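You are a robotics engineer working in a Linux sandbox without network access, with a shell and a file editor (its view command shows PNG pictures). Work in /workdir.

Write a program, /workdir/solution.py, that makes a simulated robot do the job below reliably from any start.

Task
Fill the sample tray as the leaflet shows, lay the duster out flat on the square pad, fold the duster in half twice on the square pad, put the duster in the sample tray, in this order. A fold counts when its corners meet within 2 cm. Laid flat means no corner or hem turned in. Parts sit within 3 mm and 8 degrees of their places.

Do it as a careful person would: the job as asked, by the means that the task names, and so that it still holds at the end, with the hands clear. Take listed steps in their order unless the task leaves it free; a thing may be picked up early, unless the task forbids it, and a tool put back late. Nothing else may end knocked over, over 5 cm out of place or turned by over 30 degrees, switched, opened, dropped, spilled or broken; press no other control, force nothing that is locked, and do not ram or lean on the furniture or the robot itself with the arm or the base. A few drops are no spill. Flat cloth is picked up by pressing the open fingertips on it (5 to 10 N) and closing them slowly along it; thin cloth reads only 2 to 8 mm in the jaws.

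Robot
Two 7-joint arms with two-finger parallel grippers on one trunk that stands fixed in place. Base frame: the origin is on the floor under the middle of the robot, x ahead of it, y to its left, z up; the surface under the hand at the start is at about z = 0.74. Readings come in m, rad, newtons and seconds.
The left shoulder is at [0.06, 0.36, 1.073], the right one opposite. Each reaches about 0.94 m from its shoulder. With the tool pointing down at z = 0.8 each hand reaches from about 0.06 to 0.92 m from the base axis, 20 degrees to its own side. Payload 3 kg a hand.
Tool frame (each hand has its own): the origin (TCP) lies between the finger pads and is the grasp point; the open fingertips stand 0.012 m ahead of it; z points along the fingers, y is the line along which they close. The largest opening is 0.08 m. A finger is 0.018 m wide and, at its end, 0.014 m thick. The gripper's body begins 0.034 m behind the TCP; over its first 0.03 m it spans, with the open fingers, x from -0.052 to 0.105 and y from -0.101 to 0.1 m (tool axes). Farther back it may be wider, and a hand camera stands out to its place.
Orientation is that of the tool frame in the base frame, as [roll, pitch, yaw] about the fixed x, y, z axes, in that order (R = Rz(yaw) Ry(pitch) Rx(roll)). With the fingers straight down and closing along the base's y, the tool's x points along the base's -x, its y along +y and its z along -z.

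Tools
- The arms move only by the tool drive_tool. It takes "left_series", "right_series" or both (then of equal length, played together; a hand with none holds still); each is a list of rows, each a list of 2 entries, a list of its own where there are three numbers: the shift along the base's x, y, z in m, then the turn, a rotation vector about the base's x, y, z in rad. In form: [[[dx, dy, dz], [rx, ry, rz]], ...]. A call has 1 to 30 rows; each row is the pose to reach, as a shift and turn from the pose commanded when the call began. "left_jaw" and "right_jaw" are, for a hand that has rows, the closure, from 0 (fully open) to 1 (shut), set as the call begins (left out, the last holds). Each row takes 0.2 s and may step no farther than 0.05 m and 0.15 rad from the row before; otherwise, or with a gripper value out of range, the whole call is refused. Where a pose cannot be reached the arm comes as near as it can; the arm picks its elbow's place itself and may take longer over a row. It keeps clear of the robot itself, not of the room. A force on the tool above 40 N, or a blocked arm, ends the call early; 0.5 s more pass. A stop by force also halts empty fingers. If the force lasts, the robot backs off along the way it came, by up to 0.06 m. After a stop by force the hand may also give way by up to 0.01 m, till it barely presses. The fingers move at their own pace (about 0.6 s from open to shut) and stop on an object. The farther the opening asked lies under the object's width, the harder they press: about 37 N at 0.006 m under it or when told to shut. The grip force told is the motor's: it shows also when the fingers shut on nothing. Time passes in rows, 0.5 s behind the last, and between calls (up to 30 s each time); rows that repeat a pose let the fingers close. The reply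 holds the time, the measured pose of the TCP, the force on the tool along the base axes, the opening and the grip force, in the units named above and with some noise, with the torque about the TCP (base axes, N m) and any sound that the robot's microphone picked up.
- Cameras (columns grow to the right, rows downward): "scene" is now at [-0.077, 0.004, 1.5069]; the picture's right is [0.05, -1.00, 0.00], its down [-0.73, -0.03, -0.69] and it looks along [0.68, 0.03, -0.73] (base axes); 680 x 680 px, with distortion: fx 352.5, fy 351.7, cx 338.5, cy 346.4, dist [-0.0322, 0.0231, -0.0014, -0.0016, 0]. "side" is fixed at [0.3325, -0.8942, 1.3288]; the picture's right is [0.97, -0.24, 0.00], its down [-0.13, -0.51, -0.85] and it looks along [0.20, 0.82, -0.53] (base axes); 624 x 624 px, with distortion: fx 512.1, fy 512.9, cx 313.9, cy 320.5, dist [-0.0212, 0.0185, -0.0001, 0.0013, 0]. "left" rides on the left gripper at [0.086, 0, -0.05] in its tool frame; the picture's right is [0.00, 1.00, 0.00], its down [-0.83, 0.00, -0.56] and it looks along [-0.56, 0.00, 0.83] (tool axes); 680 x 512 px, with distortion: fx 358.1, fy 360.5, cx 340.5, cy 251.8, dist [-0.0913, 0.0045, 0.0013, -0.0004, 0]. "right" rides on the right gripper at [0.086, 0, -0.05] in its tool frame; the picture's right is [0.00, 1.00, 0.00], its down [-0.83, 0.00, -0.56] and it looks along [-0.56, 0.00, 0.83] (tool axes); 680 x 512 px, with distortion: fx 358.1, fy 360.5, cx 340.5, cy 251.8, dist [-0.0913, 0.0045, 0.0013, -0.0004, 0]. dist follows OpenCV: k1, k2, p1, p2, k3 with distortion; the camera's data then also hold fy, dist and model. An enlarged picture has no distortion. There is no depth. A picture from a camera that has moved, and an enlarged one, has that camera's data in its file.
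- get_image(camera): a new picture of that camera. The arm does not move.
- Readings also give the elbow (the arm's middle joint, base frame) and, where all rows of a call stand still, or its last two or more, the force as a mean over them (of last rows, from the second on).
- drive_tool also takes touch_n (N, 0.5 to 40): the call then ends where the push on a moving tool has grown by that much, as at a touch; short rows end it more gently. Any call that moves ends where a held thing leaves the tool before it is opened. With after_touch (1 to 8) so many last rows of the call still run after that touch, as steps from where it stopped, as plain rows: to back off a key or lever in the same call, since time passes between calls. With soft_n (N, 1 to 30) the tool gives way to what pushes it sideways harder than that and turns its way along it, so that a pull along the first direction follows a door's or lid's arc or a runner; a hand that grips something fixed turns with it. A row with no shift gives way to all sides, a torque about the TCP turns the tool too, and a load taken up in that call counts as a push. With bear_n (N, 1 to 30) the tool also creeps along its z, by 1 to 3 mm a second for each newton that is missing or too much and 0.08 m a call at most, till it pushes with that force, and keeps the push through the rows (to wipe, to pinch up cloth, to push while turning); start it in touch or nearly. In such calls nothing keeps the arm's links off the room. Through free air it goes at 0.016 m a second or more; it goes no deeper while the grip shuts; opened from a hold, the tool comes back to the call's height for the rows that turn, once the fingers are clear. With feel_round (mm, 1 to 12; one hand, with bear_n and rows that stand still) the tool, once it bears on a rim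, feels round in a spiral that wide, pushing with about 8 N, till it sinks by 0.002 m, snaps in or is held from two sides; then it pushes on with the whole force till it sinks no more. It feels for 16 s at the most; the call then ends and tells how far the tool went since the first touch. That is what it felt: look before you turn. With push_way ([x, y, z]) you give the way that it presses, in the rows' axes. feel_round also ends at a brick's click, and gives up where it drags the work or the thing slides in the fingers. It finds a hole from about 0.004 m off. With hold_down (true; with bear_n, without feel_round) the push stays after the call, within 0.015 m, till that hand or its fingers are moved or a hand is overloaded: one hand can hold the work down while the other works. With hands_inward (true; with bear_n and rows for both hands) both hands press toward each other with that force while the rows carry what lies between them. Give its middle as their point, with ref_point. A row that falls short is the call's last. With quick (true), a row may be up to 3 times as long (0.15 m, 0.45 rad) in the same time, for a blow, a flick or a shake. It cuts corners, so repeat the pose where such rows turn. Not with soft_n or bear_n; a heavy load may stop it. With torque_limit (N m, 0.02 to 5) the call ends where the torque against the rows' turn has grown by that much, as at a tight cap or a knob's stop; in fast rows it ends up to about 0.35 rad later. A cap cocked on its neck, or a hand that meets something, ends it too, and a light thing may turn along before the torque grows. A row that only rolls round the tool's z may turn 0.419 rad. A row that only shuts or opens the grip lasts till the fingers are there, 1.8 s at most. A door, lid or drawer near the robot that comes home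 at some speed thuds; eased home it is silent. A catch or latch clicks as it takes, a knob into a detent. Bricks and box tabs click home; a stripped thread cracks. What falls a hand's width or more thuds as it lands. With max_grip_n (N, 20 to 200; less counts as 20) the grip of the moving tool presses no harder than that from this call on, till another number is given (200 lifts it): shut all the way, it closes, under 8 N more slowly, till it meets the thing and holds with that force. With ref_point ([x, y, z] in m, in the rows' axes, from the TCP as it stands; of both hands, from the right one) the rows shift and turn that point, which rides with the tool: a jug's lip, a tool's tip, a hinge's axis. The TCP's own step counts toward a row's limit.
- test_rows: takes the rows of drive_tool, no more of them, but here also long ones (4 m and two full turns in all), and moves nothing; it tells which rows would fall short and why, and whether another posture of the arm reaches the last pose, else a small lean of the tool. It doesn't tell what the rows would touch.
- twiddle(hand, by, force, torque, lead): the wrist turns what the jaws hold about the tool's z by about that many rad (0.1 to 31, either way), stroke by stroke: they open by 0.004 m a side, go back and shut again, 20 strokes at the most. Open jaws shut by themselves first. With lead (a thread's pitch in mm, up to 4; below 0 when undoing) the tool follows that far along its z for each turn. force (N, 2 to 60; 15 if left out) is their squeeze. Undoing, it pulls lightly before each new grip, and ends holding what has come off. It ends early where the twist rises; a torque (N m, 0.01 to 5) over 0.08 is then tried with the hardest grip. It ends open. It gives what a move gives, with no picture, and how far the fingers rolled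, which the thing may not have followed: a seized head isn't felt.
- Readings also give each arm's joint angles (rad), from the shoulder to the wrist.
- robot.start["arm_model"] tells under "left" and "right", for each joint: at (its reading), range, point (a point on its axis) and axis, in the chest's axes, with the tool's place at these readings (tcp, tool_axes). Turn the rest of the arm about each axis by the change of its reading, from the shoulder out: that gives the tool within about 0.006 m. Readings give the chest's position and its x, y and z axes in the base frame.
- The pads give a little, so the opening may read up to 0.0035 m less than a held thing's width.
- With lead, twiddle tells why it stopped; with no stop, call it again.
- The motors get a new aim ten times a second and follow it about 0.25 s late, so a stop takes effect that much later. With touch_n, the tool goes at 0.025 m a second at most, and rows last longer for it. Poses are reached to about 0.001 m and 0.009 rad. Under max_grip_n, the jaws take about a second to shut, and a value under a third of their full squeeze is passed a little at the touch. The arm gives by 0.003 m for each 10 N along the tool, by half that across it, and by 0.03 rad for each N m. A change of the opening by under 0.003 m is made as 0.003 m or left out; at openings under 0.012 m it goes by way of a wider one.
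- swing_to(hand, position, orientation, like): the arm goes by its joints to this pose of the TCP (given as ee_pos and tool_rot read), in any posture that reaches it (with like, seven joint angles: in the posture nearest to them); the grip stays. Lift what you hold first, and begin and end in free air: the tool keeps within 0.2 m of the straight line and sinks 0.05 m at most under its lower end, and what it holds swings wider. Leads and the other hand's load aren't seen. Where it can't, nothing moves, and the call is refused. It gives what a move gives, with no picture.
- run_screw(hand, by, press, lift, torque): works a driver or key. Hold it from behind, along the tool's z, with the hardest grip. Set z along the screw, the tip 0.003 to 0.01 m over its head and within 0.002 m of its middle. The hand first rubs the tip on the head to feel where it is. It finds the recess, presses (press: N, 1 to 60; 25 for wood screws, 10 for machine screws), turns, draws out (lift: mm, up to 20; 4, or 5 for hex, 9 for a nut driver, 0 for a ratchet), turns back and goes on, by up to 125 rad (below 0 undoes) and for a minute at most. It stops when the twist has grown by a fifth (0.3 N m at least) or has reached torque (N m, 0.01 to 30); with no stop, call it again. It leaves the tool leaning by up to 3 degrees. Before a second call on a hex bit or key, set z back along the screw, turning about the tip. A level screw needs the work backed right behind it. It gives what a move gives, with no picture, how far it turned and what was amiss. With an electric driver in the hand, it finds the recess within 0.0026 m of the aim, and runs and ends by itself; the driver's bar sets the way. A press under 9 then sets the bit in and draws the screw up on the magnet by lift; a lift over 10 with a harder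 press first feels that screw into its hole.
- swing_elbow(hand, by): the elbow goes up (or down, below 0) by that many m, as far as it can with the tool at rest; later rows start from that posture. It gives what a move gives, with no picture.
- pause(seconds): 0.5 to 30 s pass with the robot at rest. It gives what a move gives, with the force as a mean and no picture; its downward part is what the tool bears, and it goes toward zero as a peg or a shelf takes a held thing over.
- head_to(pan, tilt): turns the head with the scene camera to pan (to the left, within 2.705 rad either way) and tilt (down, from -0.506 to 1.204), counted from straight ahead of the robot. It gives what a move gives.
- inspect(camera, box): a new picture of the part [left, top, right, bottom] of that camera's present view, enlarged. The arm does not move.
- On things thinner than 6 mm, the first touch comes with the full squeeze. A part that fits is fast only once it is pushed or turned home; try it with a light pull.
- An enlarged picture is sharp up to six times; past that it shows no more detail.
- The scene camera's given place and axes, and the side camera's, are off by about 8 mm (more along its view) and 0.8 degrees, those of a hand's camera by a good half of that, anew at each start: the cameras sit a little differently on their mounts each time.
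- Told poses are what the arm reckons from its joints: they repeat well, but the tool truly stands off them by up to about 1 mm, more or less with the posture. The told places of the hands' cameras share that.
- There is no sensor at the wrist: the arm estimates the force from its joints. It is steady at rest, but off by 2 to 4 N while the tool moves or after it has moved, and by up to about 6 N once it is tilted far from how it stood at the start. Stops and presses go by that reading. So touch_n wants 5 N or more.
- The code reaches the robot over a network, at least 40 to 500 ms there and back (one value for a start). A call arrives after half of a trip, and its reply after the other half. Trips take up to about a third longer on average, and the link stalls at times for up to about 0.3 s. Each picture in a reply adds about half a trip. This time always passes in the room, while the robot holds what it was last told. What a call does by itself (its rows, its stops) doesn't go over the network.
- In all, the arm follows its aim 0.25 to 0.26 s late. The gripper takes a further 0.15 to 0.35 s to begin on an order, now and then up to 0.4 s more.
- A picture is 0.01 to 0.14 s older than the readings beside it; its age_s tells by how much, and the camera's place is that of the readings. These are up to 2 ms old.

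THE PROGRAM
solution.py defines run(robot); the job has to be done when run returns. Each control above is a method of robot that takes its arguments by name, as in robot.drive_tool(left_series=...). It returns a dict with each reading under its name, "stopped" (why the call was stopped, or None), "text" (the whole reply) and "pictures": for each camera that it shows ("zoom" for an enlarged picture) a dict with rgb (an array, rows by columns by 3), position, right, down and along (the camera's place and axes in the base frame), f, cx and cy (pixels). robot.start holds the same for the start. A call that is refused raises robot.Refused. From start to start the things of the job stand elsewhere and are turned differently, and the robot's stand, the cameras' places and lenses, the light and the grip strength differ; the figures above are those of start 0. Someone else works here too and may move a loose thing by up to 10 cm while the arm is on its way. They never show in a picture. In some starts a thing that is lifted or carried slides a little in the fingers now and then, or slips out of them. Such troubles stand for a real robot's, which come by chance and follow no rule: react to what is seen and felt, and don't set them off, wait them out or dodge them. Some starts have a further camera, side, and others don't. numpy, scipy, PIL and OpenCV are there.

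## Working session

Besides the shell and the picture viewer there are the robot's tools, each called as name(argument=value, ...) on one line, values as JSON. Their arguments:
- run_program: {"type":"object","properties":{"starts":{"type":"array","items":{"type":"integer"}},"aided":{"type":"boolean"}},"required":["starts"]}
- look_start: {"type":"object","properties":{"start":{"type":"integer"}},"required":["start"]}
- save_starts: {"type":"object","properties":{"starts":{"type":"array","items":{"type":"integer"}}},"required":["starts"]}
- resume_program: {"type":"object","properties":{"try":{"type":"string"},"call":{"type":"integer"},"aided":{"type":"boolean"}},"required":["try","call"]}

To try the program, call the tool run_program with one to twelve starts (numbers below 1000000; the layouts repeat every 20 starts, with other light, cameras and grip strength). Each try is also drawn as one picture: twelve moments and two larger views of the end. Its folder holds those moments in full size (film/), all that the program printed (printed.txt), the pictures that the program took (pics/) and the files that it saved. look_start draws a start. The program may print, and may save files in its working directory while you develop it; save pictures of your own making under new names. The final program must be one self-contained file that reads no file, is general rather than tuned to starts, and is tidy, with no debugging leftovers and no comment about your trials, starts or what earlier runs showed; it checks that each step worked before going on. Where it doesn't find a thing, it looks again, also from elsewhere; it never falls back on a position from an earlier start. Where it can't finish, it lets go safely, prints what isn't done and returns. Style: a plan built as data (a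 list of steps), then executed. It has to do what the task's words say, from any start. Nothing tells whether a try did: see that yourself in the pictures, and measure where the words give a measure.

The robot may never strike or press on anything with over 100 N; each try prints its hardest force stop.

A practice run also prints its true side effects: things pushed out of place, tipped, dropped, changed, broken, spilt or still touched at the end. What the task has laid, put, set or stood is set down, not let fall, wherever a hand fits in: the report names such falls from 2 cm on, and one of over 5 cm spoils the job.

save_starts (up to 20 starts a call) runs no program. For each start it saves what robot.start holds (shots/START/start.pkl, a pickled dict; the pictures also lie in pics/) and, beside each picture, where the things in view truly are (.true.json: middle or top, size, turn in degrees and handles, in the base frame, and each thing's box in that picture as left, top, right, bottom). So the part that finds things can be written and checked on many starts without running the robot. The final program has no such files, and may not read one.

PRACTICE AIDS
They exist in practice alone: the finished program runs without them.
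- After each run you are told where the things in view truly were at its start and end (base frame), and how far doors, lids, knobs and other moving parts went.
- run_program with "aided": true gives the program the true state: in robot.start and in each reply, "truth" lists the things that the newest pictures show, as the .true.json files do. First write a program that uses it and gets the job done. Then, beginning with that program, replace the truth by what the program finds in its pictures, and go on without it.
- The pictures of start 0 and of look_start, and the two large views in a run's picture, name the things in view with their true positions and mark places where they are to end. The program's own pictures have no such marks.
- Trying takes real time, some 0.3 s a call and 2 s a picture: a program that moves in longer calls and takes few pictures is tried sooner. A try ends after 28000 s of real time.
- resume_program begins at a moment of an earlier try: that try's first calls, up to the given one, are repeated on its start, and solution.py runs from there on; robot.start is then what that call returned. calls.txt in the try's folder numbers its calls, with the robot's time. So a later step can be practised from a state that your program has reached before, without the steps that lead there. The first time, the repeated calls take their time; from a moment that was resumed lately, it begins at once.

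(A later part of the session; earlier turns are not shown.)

```bash
cd /workdir; cat src/h_fold.py; cat src/f_shape.py
```

```text
# ---------------------------------------------------------------- folding the duster

# margin: from a corner to the pinch, along the edge; dip: of the outer finger; flap: from the hand to the edge once
# that is unrolled; pucker: how far the pinch draws the corner in; top: the height of the folded cloth.
Fold = namedtuple("Fold", "pinch margin dip lean high flap pucker top")
FIRST_FOLD = Fold(Pinch(0.036, 0.011, 7, 0.0008), margin=0.045, dip=0.0, lean=0.2, high=0.004, flap=0.020, pucker=0.003, top=PAD_Z + 0.005)
SECOND_FOLD = Fold(Pinch(0.046, 0.016, 11, 0.0025), margin=0.06, dip=0.05, lean=0.6, high=0.015, flap=0.029, pucker=0.006, top=PAD_Z + 0.010)
STRIP = np.array([DUSTER_SIDE / 2, DUSTER_SIDE])
PACKET = np.array([DUSTER_SIDE / 2, DUSTER_SIDE / 2])


def measures(shape, size, slack=0.013):
    """Whether the outline is that of neatly stacked layers of this length and width."""
    over = 2 * shape.half - size
    return over.max() < slack and over.min() > -0.012 and shape.spread * DUSTER_SIDE ** 2 > 0.9 * size.prod()


def skimming(hand, pose, opening, z):
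    """The pose, leaned into reach, with its lowest fingertip at height z."""
    pose = eased(hand, pose.level(z + FINGERTIP)) or pose
    return pose.shifted(UP * (z - (pose.position + pose.rotation.apply(hand_points(opening)))[:, 2].min()))


def arc(start, end, height, parts):
    """Stations along an arch between two poses of each hand."""
    return [{hand: start[hand].toward(end[hand], (part + (1 - np.cos(np.pi * part)) / 2) / 2)
             .shifted(UP * height * np.sin(np.pi * part)) for hand in start} for part in parts]


def corner_ahead(job, hand, expected, way):
    """The duster's corner that lies near an expected place and points this way, as a hand's camera shows it."""
    grid = Grid(expected, 0.035, 0.001)
    cloth = grid.place(np.argwhere(orange_patch(job.body.view(hand), grid, CLOTH_Z + 0.002)))
    corner = cloth[np.argmax(cloth @ way)] if len(cloth) else None
    if corner is None or np.abs(corner - expected).max() > 0.032:
        raise Trouble("the resting corners are not where they were")
    print('  AHEAD', hand, ((corner - expected) * 1000).round(), corner)
    job.body.robot.cloth('ahead')
    return corner


def fold_over(job, shape, routes, fold):
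    """Carry an edge over onto the opposite one; routes gives each hand the tip it moves and the tip that is to meet."""
    body, tips = job.body, np.array([tip.place for tip in shape.tips])
    ahead = unit(sum(tips[last] - tips[first] for first, last in routes.values()))
    sides = {hand: normal(ahead) * np.sign(normal(ahead) @ (shape.middle - tips[first]))
             for hand, (first, _) in routes.items()}
    yaws = {hand: nearest_angle(bearing(sides[hand]), easy_yaw(hand, shape.middle)) for hand in routes}

    def beside(hand, corner, back, inward, lean=0.0):
        return Pose(at_height(corner - ahead * back + sides[hand] * inward, PRESS_Z + 0.002), yaws[hand], ahead * lean)

    def over(corners, back, high, lean=0.0):
        return {hand: skimming(hand, beside(hand, corner, back, fold.margin - fold.pucker, lean), 0.03, fold.top + high)
                for hand, corner in corners.items()}

    grips = {hand: beside(hand, tips[first], 0.0, fold.margin) for hand, (first, _) in routes.items()}
    grips = {hand: pose.at(at_height(shape.edge_at(pose.position[:2], ahead) + ahead * fold.pinch.inset, pose.position[2]))
             for hand, pose in grips.items()}
    pinch(job, {hand: pose._replace(lean=-ahead * fold.dip) for hand, pose in grips.items()}, fold.pinch)
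    body.robot.cloth('pinched')
    start = {hand: body.pose(hand) for hand in routes}
    resting = {hand: tips[last] - ahead * fold.pinch.opening / 3 for hand, (_, last) in routes.items()}
    carry(job, arc(start, over(resting, fold.flap, fold.high), 0.075 - fold.high / 2, np.arange(1, 7) / 10), settle=1)
    resting = {hand: corner_ahead(job, hand, corner, ahead - sides[hand]) for hand, corner in resting.items()}
    carry(job, arc(start, over(resting, fold.flap, fold.high, fold.lean), 0.075 - fold.high / 2, np.arange(7, 11) / 10), settle=1)
    body.stay(routes, 2, opening=0.03)
    body.robot.cloth('opened')
    body.drive(by_hand([over(resting, fold.flap - 0.012, 0.002), over(resting, -0.02, 0.002)]), step=0.008)
    body.robot.cloth('swept')
    press(job, {hand: skimming(hand, beside(hand, corner, 0.022, 0.028), 0.0, fold.top + 0.002)
                for hand, corner in resting.items()}, 0.0, 8, dict.fromkeys(routes, ahead * 0.03))
    rise(job, routes, HOVER_Z + 0.02)


def fold_once(job):
    """Fold the near half onto the far one, with both hands."""
    fold_over(job, job.duster, {"right": (0, 1), "left": (3, 2)}, FIRST_FOLD)
    shape = look_at_duster(job, job.pad[:2])
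    if not (measures(shape, STRIP) and on_pad(job, shape)):
        raise Trouble("the corners do not meet")


def fold_twice(job):
    """Fold the right half of the strip onto the left one, so that the second fold faces the tray."""
    park(job, "right")
    fold_over(job, job.duster, {"left": (1, 2)}, SECOND_FOLD)
    shape = look_at_duster(job, job.pad[:2])
    if not (measures(shape, PACKET) and on_pad(job, shape)):
        raise Trouble("the corners do not meet")


def look_in_bay(job):
    bay = placed(BAY_MIDDLE, job.tray)
    view = look_from(job, "right", looking_pose(at_height(bay, TABLE_Z), 0.3, 0.0, 0.15))
    shape = duster_shape(view, bay, 0.25, TRAY_FLOOR_Z + 0.012)
    job.body.robot.seen(shape)
    if shape is None:
        raise Trouble("it is not in the bay")
    return shape


CORNER_PINCH = Pinch(opening=0.046, inset=0.016, force=9, least=0.0025)
ANGLE, ALONG, TURN, HIGH = 0.0, 0.014, 0.25, 0.065


def stow(job):
    """Take the packet where its two folds meet, so that no layer can slide, and draw it over the wall into the bay."""
    body, shape, how = job.body, job.duster, CORNER_PINCH
    park(job, "left")
    inward = heading(shape.frame[2] + np.pi / 2 - ANGLE)
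    place = shape.edge_at(placed([ALONG, 0.012] - shape.half, shape.frame), inward) + inward * how.inset
    start = Pose(at_height(place, PRESS_Z + 0.003), shape.frame[2] - ANGLE, -inward * 0.05)
    pinch(job, {"right": start}, how)
    body.view('right'); body.robot.cloth('pinched')
    end = Pose(at_height(placed(BAY_MIDDLE + [-0.035, -0.055], job.tray), TRAY_FLOOR_Z + 0.02), job.tray[2] - ANGLE - TURN)
    stations = [start.toward(end, part).level(TABLE_Z + high).shifted([aside, 0, 0])._replace(lean=-inward * lean)
                for part, high, aside, lean in ((0.08, HIGH, 0, 0.3), (0.8, HIGH, 0.03, 0.3), (0.93, 0.04, 0.015, 0.2))]
    carry(job, [{"right": station} for station in stations + [end]], step=0.02)
    body.view('right'); body.robot.cloth('carried')
    body.stay(["right"], 3, opening=0.04)
    rise(job, ["right"], HOVER_Z + 0.02)
    shape = look_in_bay(job)
    press(job, {"right": Pose(at_height(shape.frame, PRESS_Z + 0.012), shape.frame[2])}, 0.07, 5)
    drag(job, {"right": Pose(at_height(placed(BAY_MIDDLE, job.tray), PRESS_Z), job.tray[2])}, 5)
    shape = look_in_bay(job)
    out = heading(shape.frame[2] + np.pi / 2)
    pose = Pose(at_height(placed(shape.half - [0.04, 0.025], shape.frame), PRESS_Z + 0.012), shape.frame[2] + np.pi / 2)
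    press(job, {"right": pose}, 0.04, 9, {"right": out * 0.03})
    rise(job, ["right"], HOVER_Z + 0.02)
    shape = look_in_bay(job)

# ---------------------------------------------------------------- seeing the duster

DUSTER_SIDE = 0.267
DUSTER_HUE = np.radians(54)
CLOTH_Z = TABLE_Z + 0.004
FINGERS_ROW, FINGERS_GAP = 0.70, (0.30, 0.68)
Corner = namedtuple("Corner", "place inward clean index")


def orange_patch(view, grid, z):
    """The largest patch of the duster's colour on a grid, holes filled."""
    points = grid.points(z)
    colour = lab(cv2.GaussianBlur(view.sample(points), (0, 0), 0.8))
    chroma = (colour[..., 1] + 1j * colour[..., 2]) * np.exp(-1j * DUSTER_HUE)
    mask = (chroma.real - 2 * np.abs(chroma.imag) > 15) & view.shows(points)
    labels, count = ndimage.label(ndimage.binary_opening(ndimage.binary_closing(mask), iterations=2))
    if count == 0:
        return mask & False
    return ndimage.binary_fill_holes(labels == 1 + np.argmax(np.bincount(labels.ravel())[1:]))


def clear_of_fingers(view, points, margin=6):
    """Which points a hand's camera shows beside its own open fingers."""
    column, row = np.moveaxis(view.project(points) / view.size, -1, 0)
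    return view.shows(points, margin) & ((row < FINGERS_ROW) | ((column > FINGERS_GAP[0]) & (column < FINGERS_GAP[1])))


class Shape:
    """The duster's outline seen from above: points anticlockwise, a step apart.

    The tips are in the order near right, far right, far left, near left; the sides right, far, left, near.
    """

    STEP = 0.002

    def __init__(self, mask, grid):
        self.spread = float(mask.sum()) * (grid.cell / DUSTER_SIDE) ** 2
        self.middle = grid.place(np.argwhere(mask).mean(0))
        contour = max(cv2.findContours(np.uint8(mask), cv2.RETR_EXTERNAL, cv2.CHAIN_APPROX_NONE)[0], key=len)
        points = grid.place(ndimage.gaussian_filter1d(contour[:, 0, ::-1].astype(float), 1.5, axis=0, mode="wrap"))
        if cv2.contourArea(np.float32(points), oriented=True) < 0:
            points = points[::-1]
        points = np.vstack([points, points[:1]])
        run = np.r_[0, np.cumsum(np.linalg.norm(np.diff(points, axis=0), axis=1))]
        even = np.arange(0, run[-1], self.STEP)
        self.points = np.column_stack([np.interp(even, run, points[:, i]) for i in range(2)])
        self.corners = self._corners()
        self.frame, self.half = self._rectangle()
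        self.tips = [self._tip(placed(way, (0, 0, self.frame[2]))) for way in SQUARE]
        self.sides = np.array([distance(self.tips[i].place, self.tips[(i + 1) % 4].place) for i in range(4)])
        self.notch = max(-self.depth(point) for point in outline(np.array([tip.place for tip in self.tips]), 20)[0])

    def _rectangle(self):
        """The frame and the half sizes of the smallest rectangle round the outline."""
        middle, _, degrees = cv2.minAreaRect(np.float32(self.points))
        frame = np.array([*middle, nearest_angle(np.radians(degrees), 0, np.pi / 2)])
        return frame, np.abs(within(frame, self.points)).max(0)

    def _tip(self, way):
        """The corner that lies farthest out in a direction."""
        index = int(np.argmax(self.points @ way))
        near = [corner for corner in self.corners if distance(corner.place, self.points[index]) < 0.008]
        return near[0] if near else Corner(self.points[index], -unit(way), 0.0, index)

    def depth(self, place):
        """How far a place lies inside the outline."""
        return cv2.pointPolygonTest(np.float32(self.points * 1000), (place[0] * 1000, place[1] * 1000), True) / 1000

    def edge_at(self, place, inward):
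        """Where a line through a place enters the outline."""
        aside = np.abs((self.points - place) @ normal(inward))
        near = self.points[aside < 0.009]
        depth = (near - place) @ inward
        return place + inward * np.median(depth[depth < depth.min() + 0.02]) if len(near) else place

    def stretch(self, index, first, last):
        """The outline's points from first to last m on from an index (back, if below 0)."""
        steps = np.arange(round(abs(first) / self.STEP), round(abs(last) / self.STEP) + 1) * int(np.sign(last))
        return self.points[(index + steps) % len(self.points)]

    def inward(self, index):
        return normal(unit(self.stretch(index, 0, 0.012)[-1] - self.stretch(index, 0, -0.012)[-1]))

    def _corners(self):
        """The outline's tips; clean is 1 for a sharp right angle between straight sides."""
        ahead, behind = ((np.roll(self.points, k, 0) - self.points) @ [1, 1j] for k in (-12, 12))
        angle = np.angle(behind / ahead) % (2 * np.pi)
        corners = []
        for index in np.flatnonzero((angle < 2.3) & (angle == ndimage.minimum_filter1d(angle, 21, mode="wrap"))):
            sides = [self.stretch(index, 0.008, way * 0.045) for way in (1, -1)]
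            lines = [(side.mean(0), unit(side[len(side) // 2:].mean(0) - side[:len(side) // 2].mean(0)))
                     for side in sides]
            wobble = max(np.std(side @ normal(line[1])) for side, line in zip(sides, lines))
            blunt = distance(crossing(*lines), self.points[index])
            askew = np.arcsin(np.clip(lines[0][1] @ lines[1][1], -1, 1))
            clean = np.exp(-(askew / 0.35) ** 2 - (blunt / 0.008) ** 2 - (wobble / 0.0025) ** 2)
            place = crossing(*lines) if blunt < 0.006 else self.points[index]
            corners.append(Corner(place, unit(lines[0][1] + lines[1][1]), float(clean), int(index)))
        return corners

    def straight_from(self, corner, way, slack=0.012):
        """The far end of the straight stretch of outline that leaves a corner."""
        side = self.stretch(corner.index, 0, way * 1.1 * DUSTER_SIDE) - corner.place
        reach = np.linalg.norm(side, axis=1)
        first = heading(bearing(corner.inward) - way * np.pi / 4)
        good = [i for i in range(10, len(side)) if reach[i] < DUSTER_SIDE + 0.01 and unit(side[i]) @ first > 0.9
                and np.abs(side[:i] @ normal(unit(side[i]))).max() < slack]
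        return corner.place + side[max(good, key=lambda i: reach[i], default=10)]


def duster_shape(view, near, half=0.36, z=CLOTH_Z, cell=0.001):
    grid = Grid(near, half, cell)
    mask = orange_patch(view, grid, z)
    return Shape(mask, grid) if mask.sum() * cell ** 2 > 0.0012 else None


def spot_duster(job):
    """Where the duster lies, roughly, by the head's camera."""
    park(job, *HANDS)
    for pan in (0.0, 0.45, -0.45):
        job.body.call("head_to", pan=pan, tilt=0.87)
        shape = duster_shape(job.body.view("scene"), WORK_MIDDLE + [0, 0.2], WORK_HALF, cell=0.003)
        if shape and shape.spread > 0.08:
            return shape.middle
    raise Trouble("the duster is not in sight")


def look_at_duster(job, near):
    """The duster's whole outline, seen from above by the left camera."""
    for attempt in range(5):
        rise(job, HANDS, TABLE_Z + 0.08)
        yaw = -np.pi / 2 + 0.5 * (attempt % 2)
        pose = looking_pose(at_height(near + heading(yaw) * 0.07, TABLE_Z), 0.45, yaw, 0.15)
        aside = Pose([max(job.pad[0] - 0.08, 0.42), min(job.pad[1], near[1]) - 0.42, 0.95], np.pi / 2)
        if job.body.drive({"left": [pose], "right": [aside]}, opening=MAX_OPENING):
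            view = job.body.view("left")
            shape = duster_shape(view, near)
            if shape and shape.spread > 0.08:
                if clear_of_fingers(view, at_height(shape.points, CLOTH_Z)).all():
                    job.duster = shape
                    job.body.robot.seen(shape)
                    return shape
                near = shape.frame[:2]
                continue
        near = spot_duster(job)
    raise Trouble("the duster cannot be seen whole")
```

```bash
cd /workdir; cat src/d_survey.py src/e_parts.py
```

```text
# ---------------------------------------------------------------- getting one's bearings

class Job:
    """The robot and what it has found out so far."""

    def __init__(self, robot):
        self.body = Body(robot)
        self.tray = self.pad = self.leaflet = self.duster = None
        self.loose = {}
        self.seated = set()


def rise(job, hands, z):
    """Lift those of the hands that are under z straight up."""
    low = {hand: [job.body.pose(hand).level(z)] for hand in hands if job.body.pose(hand).position[2] < z - 0.005}
    if low:
        job.body.drive(low)


def resting_pose(hand):
    position = [0.38, OUTWARD[hand] * 0.60, 1.03]
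    return Pose(position, -OUTWARD[hand] * 0.7)


def park(job, *hands):
    away = [hand for hand in hands if distance(job.body.pose(hand).position, resting_pose(hand).position) > 0.02]
    if away:
        rise(job, away, 0.87)
        job.body.drive({hand: [resting_pose(hand)] for hand in away}, opening=MAX_OPENING)


def look_from(job, hand, pose):
    if not job.body.move(hand, pose, opening=MAX_OPENING):
        raise Trouble(f"the {hand} camera cannot get to its viewpoint")
    return job.body.view(hand)


def find_furniture(job):
    """Find the tray, the pad and the leaflet roughly, with the head's camera."""
    park(job, *HANDS)
    for pan, tilt in ((0.0, 0.87), (-0.3, 0.8), (0.3, 0.8), (0.0, 1.0)):
        job.body.call("head_to", pan=pan, tilt=tilt)
        view = job.body.view("scene")
        found = spot_tray(view), spot_pad(view), spot_leaflet(view)
        if all(frame is not None for frame in found):
            job.tray, job.pad, job.leaflet = found
            return
    raise Trouble("the tray, the pad and the leaflet are not all in sight")


def sight_marks(job, hand, see, frame, z, viewpoints):
    """Look at a thing from several sides, which tells both its frame and how the hand's camera sits."""
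    sightings = []
    for target, height, yaw, slant in viewpoints:
        view = look_from(job, hand, looking_pose(at_height(placed(target, frame), z), height, yaw, slant))
        marks = see(view, frame)
        if len(marks) >= 4:
            sightings.append((view.picture, marks))
    fit = calibrate(sightings, frame, z) if len(sightings) >= 3 else None
    if fit is None:
        raise Trouble(f"the views of the {hand} camera do not agree")
    job.body.camera_error[hand] = fit[0]
    return fit[1]


def measure_pad(job):
    park(job, "right")
    job.pad = sight_marks(job, "left", see_pad_edges, job.pad, PAD_Z, (
        ((0.0, 0.12), 0.38, 0.9, 0.15), ((0.05, 0.0), 0.38, 0.0, 0.15),
        ((-0.08, -0.03), 0.36, -1.5, 0.15), ((0.10, -0.03), 0.36, -1.5, 0.15)))


def measure_tray(job):
    park(job, "left")
    job.tray = sight_marks(job, "right", see_rings, job.tray, RING_Z, (
        ((-0.105, 0.0), 0.25, -1.1, 0.2), ((-0.09, 0.06), 0.22, 0.0, 0.25), ((-0.09, -0.07), 0.22, 0.0, 0.25),
        ((-0.09, 0.0), 0.22, 1.5, 0.25)))


def measure_leaflet(job):
    """Look at the leaflet's lower edge, which the hand has to keep clear of."""
    for half, height in ((0.05, 0.34), (0.14, 0.38)):
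        view = look_from(job, "right", looking_pose(at_height(job.leaflet, TABLE_Z), height, 0.0, 0.5))
        frame = spot_leaflet(view, job.leaflet, half, high=0.4)
        if frame is not None:
            job.leaflet = frame
            return
    raise Trouble("the leaflet is not where it was")


# ---------------------------------------------------------------- seeing the parts

def colour_at(view, place, z, radii):
    """Colour samples on circles round a place."""
    spokes = heading(np.linspace(0, 2 * np.pi, 24, endpoint=False)).T
    return lab(view.sample(at_height(place + np.asarray(radii)[:, None, None] * spokes, z))).reshape(-1, 3)


def colour_name(samples, kind):
    """The colour of a part of this kind that the samples show, or None."""
    light, *tint = np.median(samples, 0)
    if np.hypot(*tint) > 20:
        off = {part.colour: abs(nearest_angle(np.degrees(bearing(tint)) - HUES[part.colour], 0, 360))
               for part in PARTS if part.kind == kind and part.colour in HUES}
        return min(off, key=off.get) if min(off.values()) < 16 else None
    if kind == LENS or np.hypot(*tint) > 15:
        return None
    if light < 24:
        return "black"
    return "silver" if np.percentile(samples[:, 0], 92) - np.percentile(samples[:, 0], 20) > 0.28 * light else "white"


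def see_parts(view, middle, half, floor=TABLE_Z, cell=0.001):
    """The upright parts in a view, each with its place and votes."""
    grid, found = Grid(middle, half, cell), []
    for kind in KINDS:
        z = floor + kind.rim
        points = grid.points(z)
        votes = circle_votes(edge_field(view.sample(points)) * view.shows(points), kind.radius / cell)
        for index in np.argwhere((votes > 0.55) & (votes == ndimage.maximum_filter(votes, 21))):
            place = grid.place(index)
            colour = colour_name(colour_at(view, place, z, kind.radius * 0.75 * np.sqrt(np.linspace(0, 1, 8))), kind)
            found += [(part, place, votes[tuple(index)]) for part in PARTS if (part.kind, part.colour) == (kind, colour)]
    return [(part, place, votes) for part, place, votes in found
            if not any(distance(place, there) < 0.02 and more > votes for _, there, more in found)]


def see_loose_parts(job, view, middle, half):
    """The parts that stand on the table, each with its place and votes."""
    return [(part, place, votes) for part, place, votes in see_parts(view, middle, half)
            if part not in job.seated and box_gap(job.tray, TRAY_HALF, place) > 0.005
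            and leaflet_gap(job, at_height(place, TABLE_Z)) > 0]


def find_parts(job, wanted):
    """Look over the table round the tray till the wanted parts are found."""
    best = {}
    for count, (spot, height, slant) in enumerate((
            ((-0.09, -0.28), 0.30, 0.2), ((0.12, -0.29), 0.30, 0.3), ((0.24, -0.12), 0.33, 0.4),
            ((0.28, -0.36), 0.33, 0.5), ((-0.1, -0.45), 0.35, 0.2), ((0.0, -0.22), 0.25, 0.4),
            ((0.2, -0.18), 0.25, 0.4), ((-0.1, 0.0), 0.35, 0.2), ((0.1, 0.2), 0.35, 0.3))):
        if count >= 3 and all(part in best for part in wanted):
            break
        target = placed(spot, job.tray)
        if not travel(job, looking_pose(at_height(target, TABLE_Z), height, 0.0, slant), opening=MAX_OPENING):
            continue
        view = job.body.view("right")
        for part, place, votes in see_loose_parts(job, view, target, 0.3):
            score = votes - distance(place, view.position[:2])
            if score > best.get(part, (-9,))[0] and clear_of_fingers(view, at_height(place, TABLE_Z), 20):
                best[part] = score, place
    job.loose = {part: place for part, (_, place) in best.items()}


# ---------------------------------------------------------------- room for the hand

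LIFT = 0.043
Option = namedtuple("Option", "merit pose")


def box_gap(frame, half, points):
    """How far points lie outside a rectangle."""
    return (np.abs(within(frame, points)) - half).max(-1)


def bay_frame(job):
    return np.array([*placed(BAY_MIDDLE, job.tray), job.tray[2]])


def leaflet_gap(job, points):
    """How far points lie off the leaflet and its stand."""
    deep, side = np.moveaxis(within(job.leaflet, points), -1, 0)
    before = ((points[..., 2] - TABLE_Z) * LEAFLET_DEPTH - deep * LEAFLET_HEIGHT) / np.hypot(LEAFLET_DEPTH, LEAFLET_HEIGHT)
    return np.maximum(before, np.abs(side) - LEAFLET_WIDTH / 2)


def hand_points(opening):
    """Points on the fingers and on the gripper's body, in the tool's frame."""
    fingers = [(x, side * (opening / 2 + share * thick), z)
               for z, thick in ((0.012, 0.014), (0.0, 0.014), (-0.008, 0.016), (-0.02, 0.021))
               for x in (-0.009, 0.0, 0.009) for side in (-1, 1) for share in (0, 1)]
    body = product(np.linspace(-0.052, 0.035, 5), np.linspace(-0.1, 0.1, 11), (-0.034, -0.07, -0.11))
    camera = product((0.06, 0.085, 0.105), (-0.022, 0.0, 0.022), (-0.034, -0.07))
    return np.array([*fingers, *body, *camera])


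def clearance(job, pose, opening, handled):
    """The least gap between the hand and the table, the tray, the leaflet and the parts it does not handle."""
    points = pose.position + pose.rotation.apply(hand_points(opening))
    z = points[:, 2]
    standing = [(place, part.kind, TABLE_Z) for part, place in job.loose.items() if part != handled]
    standing += [(placed(part.hole, job.tray), part.kind, TRAY_FLOOR_Z) for part in job.seated]
    gaps = [z - TABLE_Z, leaflet_gap(job, points) - 0.005,
            np.maximum(box_gap(job.tray, TRAY_HALF, points), z - TRAY_PLATE_Z + 0.004),
            np.maximum(box_gap(bay_frame(job), BAY_HALF + 0.005, points), z - TRAY_WALL_Z)]
    gaps += [np.maximum(np.linalg.norm(points[:, :2] - place, axis=1) - kind.radius, z - floor - kind.height)
             for place, kind, floor in standing]
    return float(np.min(gaps))


def holding_poses(job, part, place, floor, opening, most=0.8):
    """For each tilt of the hand, the roomiest pose in reach that holds a part standing at place, with its merit."""
    best = {}
    for tilt, turn in product((t for t in np.arange(-16, 17) * 0.05 if abs(t) < most + 0.01), np.radians(np.arange(-180, 181, 15))):
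        yaw = job.tray[2] + np.pi / 2 + turn
        pose = Pose(at_height(place, floor + part.kind.grip), yaw, heading(yaw) * tilt)
        if in_reach("right", pose) and in_reach("right", pose.shifted(UP * LIFT)):
            gap = clearance(job, pose, opening, part)
            merit = min(gap, 0.004) - 0.006 * abs(tilt) - 0.0008 * abs(turn)
            if gap > 0 and (tilt not in best or merit > best[tilt].merit):
                best[tilt] = Option(merit, pose)
    return best


def grip_opening(part):
    return 2 * part.kind.radius + 0.012


def release_opening(part):
    return 2 * part.kind.radius + 0.007


def seating_poses(job, part):
    return holding_poses(job, part, placed(part.hole, job.tray), TRAY_FLOOR_Z, release_opening(part), 0.4)


def gripping_pose(job, part):
    """The best pose to grip a loose part in, if possible with a tilt that also suits its hole; or None."""
    grips = holding_poses(job, part, job.loose[part], TABLE_Z, grip_opening(part))
    seats = seating_poses(job, part)
    merits = {tilt: grip.merit + (seats[tilt].merit if tilt in seats else -1) for tilt, grip in grips.items()}
    return grips[max(merits, key=merits.get)].pose if grips else None


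def with_tilt(options, tilt):
    return next((option.pose for near, option in options.items() if abs(near - tilt) < 0.025), None)


def off_leaflet(job, pose):
    """The pose, drawn back from the leaflet far enough for the hand to turn."""
    deep, side = within(job.leaflet, pose.position)
    room = 0.17 - max(pose.position[2] - TABLE_Z, 0.06) * LEAFLET_DEPTH / LEAFLET_HEIGHT
    if deep < -room or abs(side) > LEAFLET_WIDTH / 2 + 0.17:
        return []
    return [pose.shifted(at_height(heading(job.leaflet[2]) * -(deep + room), 0.0))]


def travel(job, goal, **options):
    """Take the right hand to a pose above the things, round the leaflet."""
    start = job.body.pose("right")
    return job.body.move("right", *off_leaflet(job, start), *off_leaflet(job, goal), goal, **options)


# ---------------------------------------------------------------- filling the tray

def tilt_of(pose):
    return float(pose.lean @ heading(pose.yaw))


def holds_part(job, part):
    return abs(job.body.opening("right") - 2 * part.kind.radius) < 0.006


def aim_at_part(job, part):
    """Hover over a loose part; gives the pose to grip it in, as seen from there."""
    kind = part.kind
    for _ in range(5):
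        if part not in job.loose:
            find_parts(job, [part])
        pose = gripping_pose(job, part) if part in job.loose else None
        if pose is None:
            raise Trouble("it is out of reach" if part in job.loose else "it is not in sight")
        above = kind.rim + LIFT + TABLE_Z - TRAY_PLATE_Z
        rise(job, ["right"], TABLE_Z + 0.08)
        if not travel(job, pose.shifted(UP * above), opening=MAX_OPENING):
            raise Trouble("the hand cannot get over it")
        view = job.body.view("right")
        del job.loose[part]
        for seen, place, _ in see_loose_parts(job, view, pose.position, 0.13):
            if seen == part or seen in job.loose and distance(place, job.loose[seen]) > 0.01:
                job.loose[seen] = place
        if part in job.loose and distance(job.loose[part], pose.position[:2]) < 0.008:
            place, _ = find_circle(view, job.loose[part], TABLE_Z + kind.rim, kind.radius, 0.002)
            pose = pose.at(at_height(place, pose.position[2]))
            if clearance(job, pose, grip_opening(part), part) > 0:
                return pose
    raise Trouble("it does not stay where it was seen")


def pick(job, part):
    """Grip a loose part and lift it over the others."""
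    body, pose = job.body, aim_at_part(job, part)
    body.move("right", pose.shifted(UP * 0.045), pose.shifted(UP * 0.028), opening=grip_opening(part), step=0.012)
    del job.loose[part]
    if not body.move("right", pose, touch_n=7):
        raise Trouble("something is in the fingers' way")
    body.stay(["right"], opening=0.0)
    if not holds_part(job, part):
        raise Trouble("the fingers missed it")
    body.move("right", pose.shifted(UP * LIFT), step=0.02)
    return pose


def release(job, part):
    """Open the fingers a little and draw them off the part."""
    job.body.stay(["right"], opening=release_opening(part))
    job.body.move("right", job.body.pose("right").shifted(UP * LIFT), step=0.02)


def set_down(job, part, tilt):
    """Stand the held part on the table, on the nearest free spot where an upright hand can take it again."""
    here = job.body.pose("right").position[:2]
    spots = Grid(placed((0.0, -0.27), job.tray), np.array([0.12, 0.09]), 0.02).points(0.0).reshape(-1, 3)[:, :2]
    for spot in sorted(spots, key=lambda spot: distance(spot, here)):
        if any(distance(spot, place) < 0.06 for place in job.loose.values()) or \
                not 0.36 < distance(spot, SHOULDER["right"][:2]) < 0.72:
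            continue
        pose = with_tilt(holding_poses(job, part, spot, TABLE_Z, release_opening(part)), tilt)
        if pose and travel(job, pose.shifted(UP * LIFT)):
            job.body.move("right", pose.shifted(UP * -0.002), touch_n=5)
            release(job, part)
            job.loose[part] = spot
            return
    raise Trouble("there is no room to set it down")


def aim_at_hole(job, part, tilt):
    """Carry the part over its hole; gives the pose to seat it in, as seen from there."""
    for _ in range(3):
        pose = with_tilt(seating_poses(job, part), tilt)
        if pose is None or not travel(job, pose.level(TABLE_Z + part.kind.grip + LIFT)):
            raise Trouble("the hand cannot get over its hole")
        if not holds_part(job, part):
            raise Trouble("it slipped from the fingers")
        view = job.body.view("right")
        place, votes = find_circle(view, pose.position[:2], RING_Z, part.kind.ring, 0.006)
        print('  RING', part.name, (place - pose.position[:2]) * 1000, votes)
        if votes > 0.5:
            return pose.at(at_height(place, pose.position[2]))
        raise Trouble("its ring is not in sight")


def insert(job, part, pose):
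    body = job.body
    body.move("right", pose.shifted(UP * 0.025), pose.shifted(UP * 0.014), step=0.012)
    body.move("right", pose.shifted(UP * -0.002), touch_n=6, step=0.003)
    print('  DEPTH', part.name, (body.pose("right").position - pose.position) * 1000)
    if body.pose("right").position[2] > pose.position[2] + 0.003:
        body.stay(["right"], 3, bear_n=6, feel_round=5, push_way=[0, 0, -1])
        print('  FELT', part.name, (body.pose("right").position - pose.position) * 1000)
    release(job, part)


def sits(job, part, view):
    hole = placed(part.hole, job.tray)
    place, votes = find_circle(view, hole, TRAY_FLOOR_Z + part.kind.rim, part.kind.radius, 0.008)
    print('  SITS', part.name, (place - hole) * 1000, votes)
    return votes > 0.5 and distance(place, hole) < 0.003


def seat_part(job, part):
    tilt = tilt_of(pick(job, part))
    if with_tilt(seating_poses(job, part), tilt) is None:
        set_down(job, part, tilt)
        tilt = tilt_of(pick(job, part))
    insert(job, part, aim_at_hole(job, part, tilt))
    if not sits(job, part, job.body.view("right")):
        raise Trouble("it does not sit in its hole")
    job.seated.add(part)
```

```bash
cd /workdir; cat src/b_see.py src/c_things.py; cat dev/devlib.py dev/e10.py dev/e9.py dev/mk.sh dev/rs.sh dev/xlib.py dev/rel.py dev/l.sh
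```

```text
# ---------------------------------------------------------------- seeing shapes

def lab(rgb):
    """Lightness and the two colour axes, on one scale."""
    return cv2.cvtColor(np.clip(rgb, 0, 255).astype(np.float32) / 255, cv2.COLOR_RGB2Lab)


def edge_field(image, blur=1.0, full=2.0):
    """Edges as complex numbers: the angle is twice the gradient's, the size rises to 1 with contrast."""
    smooth = cv2.GaussianBlur(lab(image), (0, 0), blur)
    slope = cv2.Sobel(smooth, cv2.CV_32F, 0, 1) / 8 + 1j * cv2.Sobel(smooth, cv2.CV_32F, 1, 0) / 8
    field = (slope ** 2).sum(-1)
    return field / (np.abs(field) + full ** 2)


def circle_votes(field, radius):
    """For each cell, how well a circle of that radius (in cells) round it lies on edges: 1 at best."""
    reach = int(radius + 3)
    offset = np.arange(-reach, reach + 1)[:, None] + 1j * np.arange(-reach, reach + 1)
    weight = np.exp(-0.5 * ((np.abs(offset) - radius) / 0.8) ** 2)
    kernel = weight / weight.sum() * np.exp(2j * np.angle(offset))
    return sum(cv2.filter2D(np.float32(part(field)), -1, np.float32(part(kernel)), borderType=cv2.BORDER_CONSTANT)
               for part in (np.real, np.imag))


def peak(values):
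    return np.array(np.unravel_index(np.argmax(values), values.shape))


def edge_points(view, points, normals, z, span):
    """The sharpest edge within span of each point, along its normal, and its contrast."""
    offsets = np.linspace(-span, span, 41)
    strips = lab(view.sample(at_height(points[:, None] + normals[:, None] * offsets[:, None], z)))
    slope = np.linalg.norm(ndimage.gaussian_filter1d(strips, 2.0, axis=1, order=1), axis=-1)
    rows, best = np.arange(len(points)), slope[:, 1:-1].argmax(1) + 1
    before, top, after = (slope[rows, best + i] for i in (-1, 0, 1))
    fine = np.clip(0.5 * (after - before) / np.maximum(2 * top - before - after, 1e-6), -1, 1)
    contrast = np.linalg.norm(strips[:, :4].mean(1) - strips[:, -4:].mean(1), axis=-1)
    return points + normals * (offsets[best] + fine * span / 20)[:, None], contrast


def fine_peak(values):
    """The place of the highest value, to a fraction of a cell."""
    top = np.clip(peak(values), 1, np.array(values.shape) - 2)
    before, after = (np.array([values[tuple(top + way * step)] for step in np.eye(2, dtype=int)]) for way in (-1, 1))
    return top + np.clip(0.5 * (after - before) / np.maximum(2 * values[tuple(top)] - before - after, 1e-6), -0.5, 0.5)


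def fit_circle(view, middle, z, radius, span=0.0012):
    """Middle and radius of the circle near the given one, and the share of its edge that fits."""
    normals = heading(np.linspace(0, 2 * np.pi, 90, endpoint=False)).T
    circle = np.array([*middle[:2], radius])
    for _ in range(2):
        edge, _ = edge_points(view, circle[:2] + normals * circle[2], normals, z, span)
        fit = optimize.least_squares(lambda c: np.linalg.norm(edge - c[:2], axis=1) - c[2], circle,
                                     loss="cauchy", f_scale=span / 6, x_scale=0.001)
        circle = fit.x
    return circle[:2], circle[2], float(np.mean(np.abs(fit.fun) < span / 4))


def find_circle(view, near, z, radius, reach, cell=0.0004):
    """The middle of the best circle of that radius within some distance of a place, and its votes."""
    grid = Grid(near, reach + radius + 4 * cell, cell)
    points = grid.points(z)
    votes = circle_votes(edge_field(view.sample(points), full=1.2) * view.shows(points), radius / cell)
    votes[np.linalg.norm(points[..., :2] - near[:2], axis=-1) > reach] = 0
    return grid.place(fine_peak(votes)), float(votes.max())


# ---------------------------------------------------------------- the things of the job

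Kind = namedtuple("Kind", "name radius rim height grip ring row pitch")
REFLECTOR = Kind("reflector", radius=0.0188, rim=0.0287, height=0.029, grip=0.026, ring=0.0202, row=-0.076, pitch=0.052)
LENS = Kind("lens", radius=0.0134, rim=0.018, height=0.021, grip=0.0228, ring=0.0171, row=-0.135, pitch=0.044)
KINDS = (REFLECTOR, LENS)
Part = namedtuple("Part", "name kind hole colour")

# The leaflet's steps after the bare tray, each row from the tray's right to its left.
LEAFLET_STEPS = (
    (REFLECTOR, ("copper", "white", "black", "gold", "silver")),
    (LENS, ("purple", "pink", "blue", "green", "yellow", "red")),
)
HUES = {"copper": 50, "gold": 77, "purple": 312, "pink": 355, "blue": 290, "green": 144, "yellow": 90, "red": 34}
PARTS = tuple(Part(f"{colour} {kind.name}", kind, (kind.row, kind.pitch * (i - (len(row) - 1) / 2)), colour)
              for kind, row in LEAFLET_STEPS for i, colour in enumerate(row))

TRAY_HALF = np.array([0.168, 0.135])
BAY_MIDDLE, BAY_HALF = np.array([0.0665, 0.0]), np.array([0.0965, 0.130])
TRAY_FLOOR_Z, TRAY_PLATE_Z, TRAY_WALL_Z = TABLE_Z + 0.005, TABLE_Z + 0.012, TABLE_Z + 0.028
RING_Z = TRAY_PLATE_Z + 0.0007
PAD_HALF, PAD_Z = 0.168, TABLE_Z + 0.002
LEAFLET_DEPTH, LEAFLET_WIDTH, LEAFLET_HEIGHT = 0.193, 0.42, 0.265
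SQUARE = np.array([[-1.0, -1.0], [1.0, -1.0], [1.0, 1.0], [-1.0, 1.0]])
WORK_MIDDLE, WORK_HALF = np.array([0.62, -0.05]), np.array([0.45, 0.75])

# A pixel, the place in a thing's frame that it shows, and which of that place's two coordinates are known.
Mark = namedtuple("Mark", "pixel place known")


def outline(corners, count, closed=True):
    """Points along the sides of an anticlockwise polygon, with their outward normals."""
    ends = np.roll(corners, -1, 0) if closed else corners[1:]
    along = np.linspace(0.04, 0.96, count)[:, None]
    points = np.concatenate([a + (b - a) * along for a, b in zip(corners, ends)])
    return points, np.concatenate([np.tile(-normal(unit(b - a)), (count, 1)) for a, b in zip(corners, ends)])


def shifted_map(values, cells):
    shift = np.float32([[1, 0, -cells[1]], [0, 1, -cells[0]]])
    return cv2.warpAffine(values, shift, values.shape[::-1], flags=cv2.INTER_NEAREST)


def best_frame(grid, yaws, score):
    """The frame (x, y, yaw) with the highest score; score gives a map for each yaw."""
    top, cell, yaw = max(((values.max(), tuple(peak(values)), yaw) for yaw in yaws for values in [score(yaw)]))
    return np.array([*grid.place(cell), yaw]), float(top)


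def spot_tray(view):
    """The tray's frame, by its row of coloured rings, or None."""
    grid = Grid(WORK_MIDDLE, WORK_HALF, 0.003)
    points = grid.points(RING_Z)
    colour = lab(view.sample(points)) * view.shows(points)[..., None]
    chroma = ndimage.gaussian_filter(colour[..., 1] + 1j * colour[..., 2], 3.0)
    coloured = [part for part in PARTS if part.colour in HUES]
    turned = [chroma * np.exp(-1j * np.radians(HUES[part.colour])) for part in coloured]
    likeness = [np.float32(np.clip(c.real - np.abs(c.imag), -8, 12)) for c in turned]

    def score(yaw):
        return sum(shifted_map(values, placed(part.hole, (0, 0, yaw)) / grid.cell)
                   for part, values in zip(coloured, likeness)) / len(coloured)

    frame, top = best_frame(grid, np.radians(np.arange(-90, 91, 3)), score)
    return frame if top > 6 else None


def match_rings(view, near):
    """The tray's frame within about 0.12 m of a guess, by the pattern of its rings, or None."""
    grid = Grid(near, 0.26, 0.0015)
    points = grid.points(RING_Z)
    field = edge_field(view.sample(points)) * view.shows(points)
    votes = {kind: cv2.GaussianBlur(circle_votes(field, kind.ring / grid.cell).clip(0, 0.5), (0, 0), 1.0)
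             for kind in KINDS}

    def score(yaw):
        return sum(shifted_map(votes[part.kind], placed(part.hole, (0, 0, yaw)) / grid.cell)
                   for part in PARTS) / len(PARTS)

    frame, top = best_frame(grid, near[2] + np.radians(np.arange(-24, 24.1, 1.0)), score)
    return frame if top > 0.17 else None


def spot_pad(view, middle=WORK_MIDDLE, half=WORK_HALF, least=9):
    """The pad's frame, as a pale square on the darker table, or None."""
    grid = Grid(middle, half, 0.004)
    points = grid.points(PAD_Z)
    light = cv2.GaussianBlur(lab(view.sample(points))[..., 0], (0, 0), 1.0)
    light[~view.shows(points)] = np.nan
    edge, normals = outline(SQUARE * PAD_HALF, 9)

    def score(yaw):
        inner, outer = (placed(edge + normals * side, (0, 0, yaw)) / grid.cell for side in (-0.009, 0.009))
        return sum(np.nan_to_num(np.clip(shifted_map(light, a) - shifted_map(light, b), -15, 15))
                   for a, b in zip(inner, outer)) / len(edge)

    frame, top = best_frame(grid, np.radians(np.arange(-45, 45, 3)), score)
    return frame if top > least else None


def spot_leaflet(view, middle=WORK_MIDDLE + [0.15, 0], half=WORK_HALF * 0.8, high=1.0):
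    """The frame of the middle of the leaflet's lower edge, as a pale leaning board (its lower share high), or None."""
    light = cv2.GaussianBlur(lab(view.rgb)[..., 0], (0, 0), 0.8)
    length = np.hypot(LEAFLET_DEPTH, LEAFLET_HEIGHT)
    corners = np.array([[high, 0.5], [0, 0.5], [0, -0.5], [high, -0.5], [high, 0.5]]) * [length, LEAFLET_WIDTH]
    edge, normals = outline(corners if high == 1 else corners[:4], 10, closed=False)
    weight = np.where(edge[:, 0] < 0.08, 3.0, 1.0)

    def search(grid, yaws, side):
        def lightness(board, yaw):
            spots = at_height(placed(board * [LEAFLET_DEPTH / length, 1], (0, 0, yaw)),
                              TABLE_Z + 0.003 + board[:, 0] * LEAFLET_HEIGHT / length)
            return view.sample(grid.points(0.0).reshape(-1, 1, 3) + spots, light)

        def score(yaw):
            step = lightness(edge - normals * side, yaw) - lightness(edge + normals * side, yaw)
            return (np.clip(step, -15, 15) @ weight / weight.sum()).reshape(grid.shape)

        return best_frame(grid, yaws, score)

    frame, _ = search(Grid(middle, half, 0.008), np.radians(np.arange(-32, 33, 4)), 0.009)
    frame, top = search(Grid(frame, 0.02, 0.002), frame[2] + np.radians(np.arange(-4, 4.1, 0.5)), 0.005)
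    return frame if top > 7 else None


def see_rings(view, near):
    """The tray's rings that show, as marks."""
    tray, marks = match_rings(view, near), []
    for part in PARTS if tray is not None else ():
        middle = placed(part.hole, tray)
        if view.shows(at_height(middle, RING_Z), 15):
            middle, votes = find_circle(view, middle, RING_Z, part.kind.ring, 0.005)
            middle, radius, share = fit_circle(view, middle, RING_Z, part.kind.ring)
            if votes > 0.15 and share > 0.6 and abs(radius - part.kind.ring) < 0.0015:
                marks.append(Mark(view.project(at_height(middle, RING_Z)), part.hole, (1, 1)))
    return marks


def see_pad_edges(view, near):
    """The ends of those of the pad's edges that show, as marks."""
    pad, marks = spot_pad(view, near, 0.33, least=6), []
    for i in range(4) if pad is not None else ():
        side = SQUARE[[i - 1, i]] * PAD_HALF
        points, normals = outline(placed(side, pad), 60, closed=False)
        for span in (0.014, 0.005):
            edge, contrast = edge_points(view, points, normals, PAD_Z, span)
            edge = edge[(contrast > 12) & view.shows(at_height(edge, PAD_Z), 15)]
            if len(edge) < 20:
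                break
            middle, along = fit_line(edge, 0.001)
            points = middle + np.outer((edge - middle) @ along, along)
            normals = normals[:len(points)]
        else:
            marks += [Mark(view.project(at_height(end, PAD_Z)), side[0], side[0] == side[1]) for end in points[[0, -1]]]
    return marks


def fit_line(points, slack):
    """A point on the line that most of the points follow, and its direction."""
    half = len(points) // 2
    gaps = [np.abs((points - a) @ normal(unit(b - a))) for a, b in zip(points[:half], points[half:])]
    close = points[min(gaps, key=lambda gap: np.minimum(gap, slack).sum()) < slack]
    return close.mean(0), np.linalg.svd(close - close.mean(0))[2][0]


def crossing(first, second):
    return first[0] + first[1] * np.linalg.lstsq(
        np.column_stack([first[1], -second[1]]), second[0] - first[0], rcond=None)[0][0]


def calibrate(sightings, frame, z):
    """A camera's mount error and a thing's frame, from pictures with their marks, or None."""
    sightings = [(picture, Mark(*map(np.array, zip(*marks)))) for picture, marks in sightings]

    def misfit(x):
        return np.concatenate([
            (within(x[6:], View(picture, x[:6]).on_plane(marks.pixel, z)) - marks.place)[marks.known > 0]
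            for picture, marks in sightings] + [x[:6] * 0.02])

    fit = optimize.least_squares(misfit, np.r_[np.zeros(6), frame], loss="soft_l1", f_scale=0.0005, x_scale=0.001)
    return (fit.x[:6], fit.x[6:]) if np.percentile(np.abs(fit.fun), 80) < 0.0013 else None


# ======================= development only =======================
import os, pickle, time, traceback
_print = print
_log = []
def print(*a):
    s = ' '.join(str(x) for x in a)
    with open('log.txt', 'a') as f: f.write(s + '\n')
np.set_printoptions(precision=4, suppress=True, linewidth=200)
_KNOWN = ('clock','left_','right_','chest','head pan','left joints','right joints','taken')
class Spy:
    def __init__(s, robot):
        s._r = robot; s.start = robot.start; s.Refused = robot.Refused; s.n = 0; s.truth = robot.start.get('truth'); s.last=dict(robot.start); s.npic=0
    def __getattr__(s, name):
        f = getattr(s._r, name)
        def g(**k):
            try: r = f(**k)
            except s.Refused as e:
                print('   REFUSED', name, e); raise
            s.n += 1
            s.last.update({a:b for a,b in r.items() if a!='pictures'})
            if r.get('truth'): s.truth = r['truth']
            extra = [l.split('; the commanded')[0] for l in r['text'].split('\n') if not l.startswith(_KNOWN) and 'times; it has' not in l and 'stops so far' not in l]
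            hs = [h for h in HANDS if h + '_series' in k]
            opts = {a: (round(b,3) if isinstance(b,float) else b) for a, b in k.items() if 'series' not in a}
            line = f"   [{s.n}] t={s.last['clock']} {name} {opts}"
            if name != 'test_rows':
                for h in hs: line += f" {h[0].upper()}x{len(k[h+'_series'])} {r[h+'_ee_pos']} F{r[h+'_wrist_force']} o={r[h+'_opening']}/{r[h+'_finger_force']}"
            for c, p in r.get('pictures', {}).items():
                pickle.dump(dict(p, rgb=cv2.imencode('.png', p['rgb'])[1], cam=k.get('camera'), truth=s.truth), open(f'p{s.n:03d}.pkl', 'wb'))
            print(line, *extra)
            return r
        return g
    def thing(s, name, key=None):
        for t in s.truth or []:
            if t['name'] == name and (key is None or key in t): return t
    def cloth(s, tag=''):
        t = s.thing('duster')
        if t:
            c = np.array(t['own_corners'])
            print('  TRUE', tag, 'open', t['lies_open'], 'top', t['top_z'], 'z', [int(round((q[2]-0.74)*1000)) for q in c], 'd', [int(round(1000*distance(c[i], c[j]))) for i, j in ((0,1),(1,2),(2,3),(3,0),(0,2),(1,3))], f'h{1000*max(distance(a[:2],b[:2]) for a in c for b in c):.0f}', t['own_corners'])
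        return t
    def seen(s, shape):
        if shape: print(f'  SHAPE [{s.n}] t={s.last["clock"]:.0f} {shape.spread:.3f}', 'size', (shape.half*2000).round().astype(int), 'sides', (shape.sides*1000).round().astype(int), 'clean', [round(t.clean, 1) for t in shape.tips], f'n{shape.notch*1000:.0f}', shape.frame.round(3))
        s.cloth()
def dev(fn):
    def run(robot):
        t0 = time.time()
        try: fn(Spy(robot))
        except Exception:
            print(traceback.format_exc()); _print('EXC', traceback.format_exc()[-300:])
        print('real', time.time() - t0)
    return run

def variant(options):
    for i in range(99):
        try: os.mkdir(f'/tmp/var/{i}'); break
        except FileExistsError: pass
    print('NOTE variant', i, options[i % len(options)], os.getcwd(), time.strftime('%T')); return options[i % len(options)]
@dev
def run(robot):
    job=Job(robot); b=job.body
    find_furniture(job); measure_tray(job); measure_leaflet(job); measure_pad(job)
    print('frames',job.tray,job.pad,job.leaflet,b.camera_error)
    for step in (lay_flat,fold_once,fold_twice,stow):
        print('STEP',step.__name__,robot.n)
        try: step(job)
        except Trouble as t:
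            print('TROUBLE',step.__name__,t); lay_aside(job)
            if step is lay_flat or not measures(job.duster,STRIP if step is fold_once else PACKET,0.03): break
    park(job,*HANDS)
def tell(robot,part,job):
    t=robot.thing(part.name.replace('copper','brown').replace(' ',' sample '))
    tr=robot.thing('sample tray','centre')
    if t: print('  TRUE',part.name,t['centre'],'tilt',t['tilt'],'tray',tr and (tr['centre'],tr['yaw']))
@dev
def run(robot):
    job=Job(robot); b=job.body
    find_furniture(job); l0=job.leaflet; measure_tray(job); find_parts(job,PARTS)
    print('frames',job.tray,job.pad,job.leaflet,b.camera_error); print('NOTE leaflet',l0,job.leaflet,len(job.loose))
    for part in PARTS:
        try: seat_part(job,part)
        except Trouble as t:
            print('TROUBLE',part.name,t); b.view('right'); b.stay(['right'],opening=0.05); rise(job,['right'],0.85)
        tell(robot,part,job)
    park(job,'right')
#!/bin/bash
cat "$@" > /workdir/solution.py
#!/bin/bash
# rs.sh "run_dirs" experiment.py
cd /workdir; rm -rf /tmp/var; mkdir -p /tmp/var; chmod 777 /tmp/var; python dev/ctx.py $1 > /tmp/ctx.py; cat src/*.py dev/devlib.py dev/xlib.py /tmp/ctx.py $2 > solution.py; python -c "import solution"; date +%T
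def steps(job,*fs):
    for f in fs:
        print('STEP',f.__name__)
        try: f(job)
        except Trouble as t: print('TROUBLE',t); lay_aside(job)
import sys,re,glob,os,numpy as np
# rel.py run...: corner offsets (mm) once folding starts. F flat, S strip (pair offsets), P packet (offsets from the mean); ABS=1 adds raw corners
for d in sys.argv[1:]:
  for d in sorted(glob.glob('/workdir/runs/'+d)):
    L=open(d+'/log.txt').read().split('\n'); on=any('NOTE variant' in l for l in L); prev=None; print('==',d.split('/')[-1],*[l[13:].split(' /')[0] for l in L if 'NOTE variant' in l])
    for l in L:
        if l.startswith('STEP'):
            if 'fold_once' in l and prev and not on: print('  flat',prev)
            on=on or 'fold' in l
        if on and ('TROUBLE' in l or 'passed its limit' in l or 'Error' in l or 'AHEAD' in l or l.startswith('  NOTE')): print('  ',l.strip()[:70], 'STOP' if 'limit' in l else '')
        if l.strip().startswith('TRUE'):
            c=np.array(eval(l[l.index('[['):]))*1000; tag=l.split()[1] if l.split()[1]!='open' else ''
            if tag and os.environ.get('Q'): continue
            z=c[:,2]-740; D=np.linalg.norm(c[:,None]-c[None],axis=-1); H=np.linalg.norm(c[:,None,:2]-c[None,:,:2],axis=-1)
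            if H.max()<120: s=f'P h{H.max():.0f} d{D.max():.0f} '+' '.join('(%d,%d,%d)'%(*(c[i,:2]-c[:,:2].mean(0)).round(),round(z[i])) for i in range(4))
            elif H.max()<320:
                j=1 if H[0,1]<H[0,3] else 3; k=4-j
                s='S '+' '.join('(%d,%d,z%d/%d)'%(*(c[a,:2]-c[b,:2]).round(),round(z[a]),round(z[b])) for a,b in ((0,j),(k,2)))+f' len {H[0,k]:.0f},{H[j,2]:.0f}'
            else: s='F sides '+' '.join('%.0f'%H[i,(i+1)%4] for i in range(4))+f' diag {H[0,2]:.0f} {H[1,3]:.0f} z '+' '.join('%.0f'%q for q in z)
            if os.environ.get('ABS'): s=s[:9 if s[0]=='P' else 1]+' '+' '.join('(%d,%d,%d)'%(*c[i,:2].round(),round(z[i])) for i in range(4))
            prev=s
            if on: print('  ',tag,s)
#!/bin/bash
# l.sh [regex] [dir]: compact log
d=${2:-$(ls -d /workdir/runs/* | tail -1)}; grep -E "TRUE|SHAPE|STEP|DO |real|Error|Trouble|TROUBLE|stopped|NOTE$1" $d/log.txt | sed -E "s/'(left|right)_jaw'/j/g; s/drive_tool //; s/^ +//; s/\[\[.*//; s/\(the readings.*//" | cut -c1-${W:-220}
```

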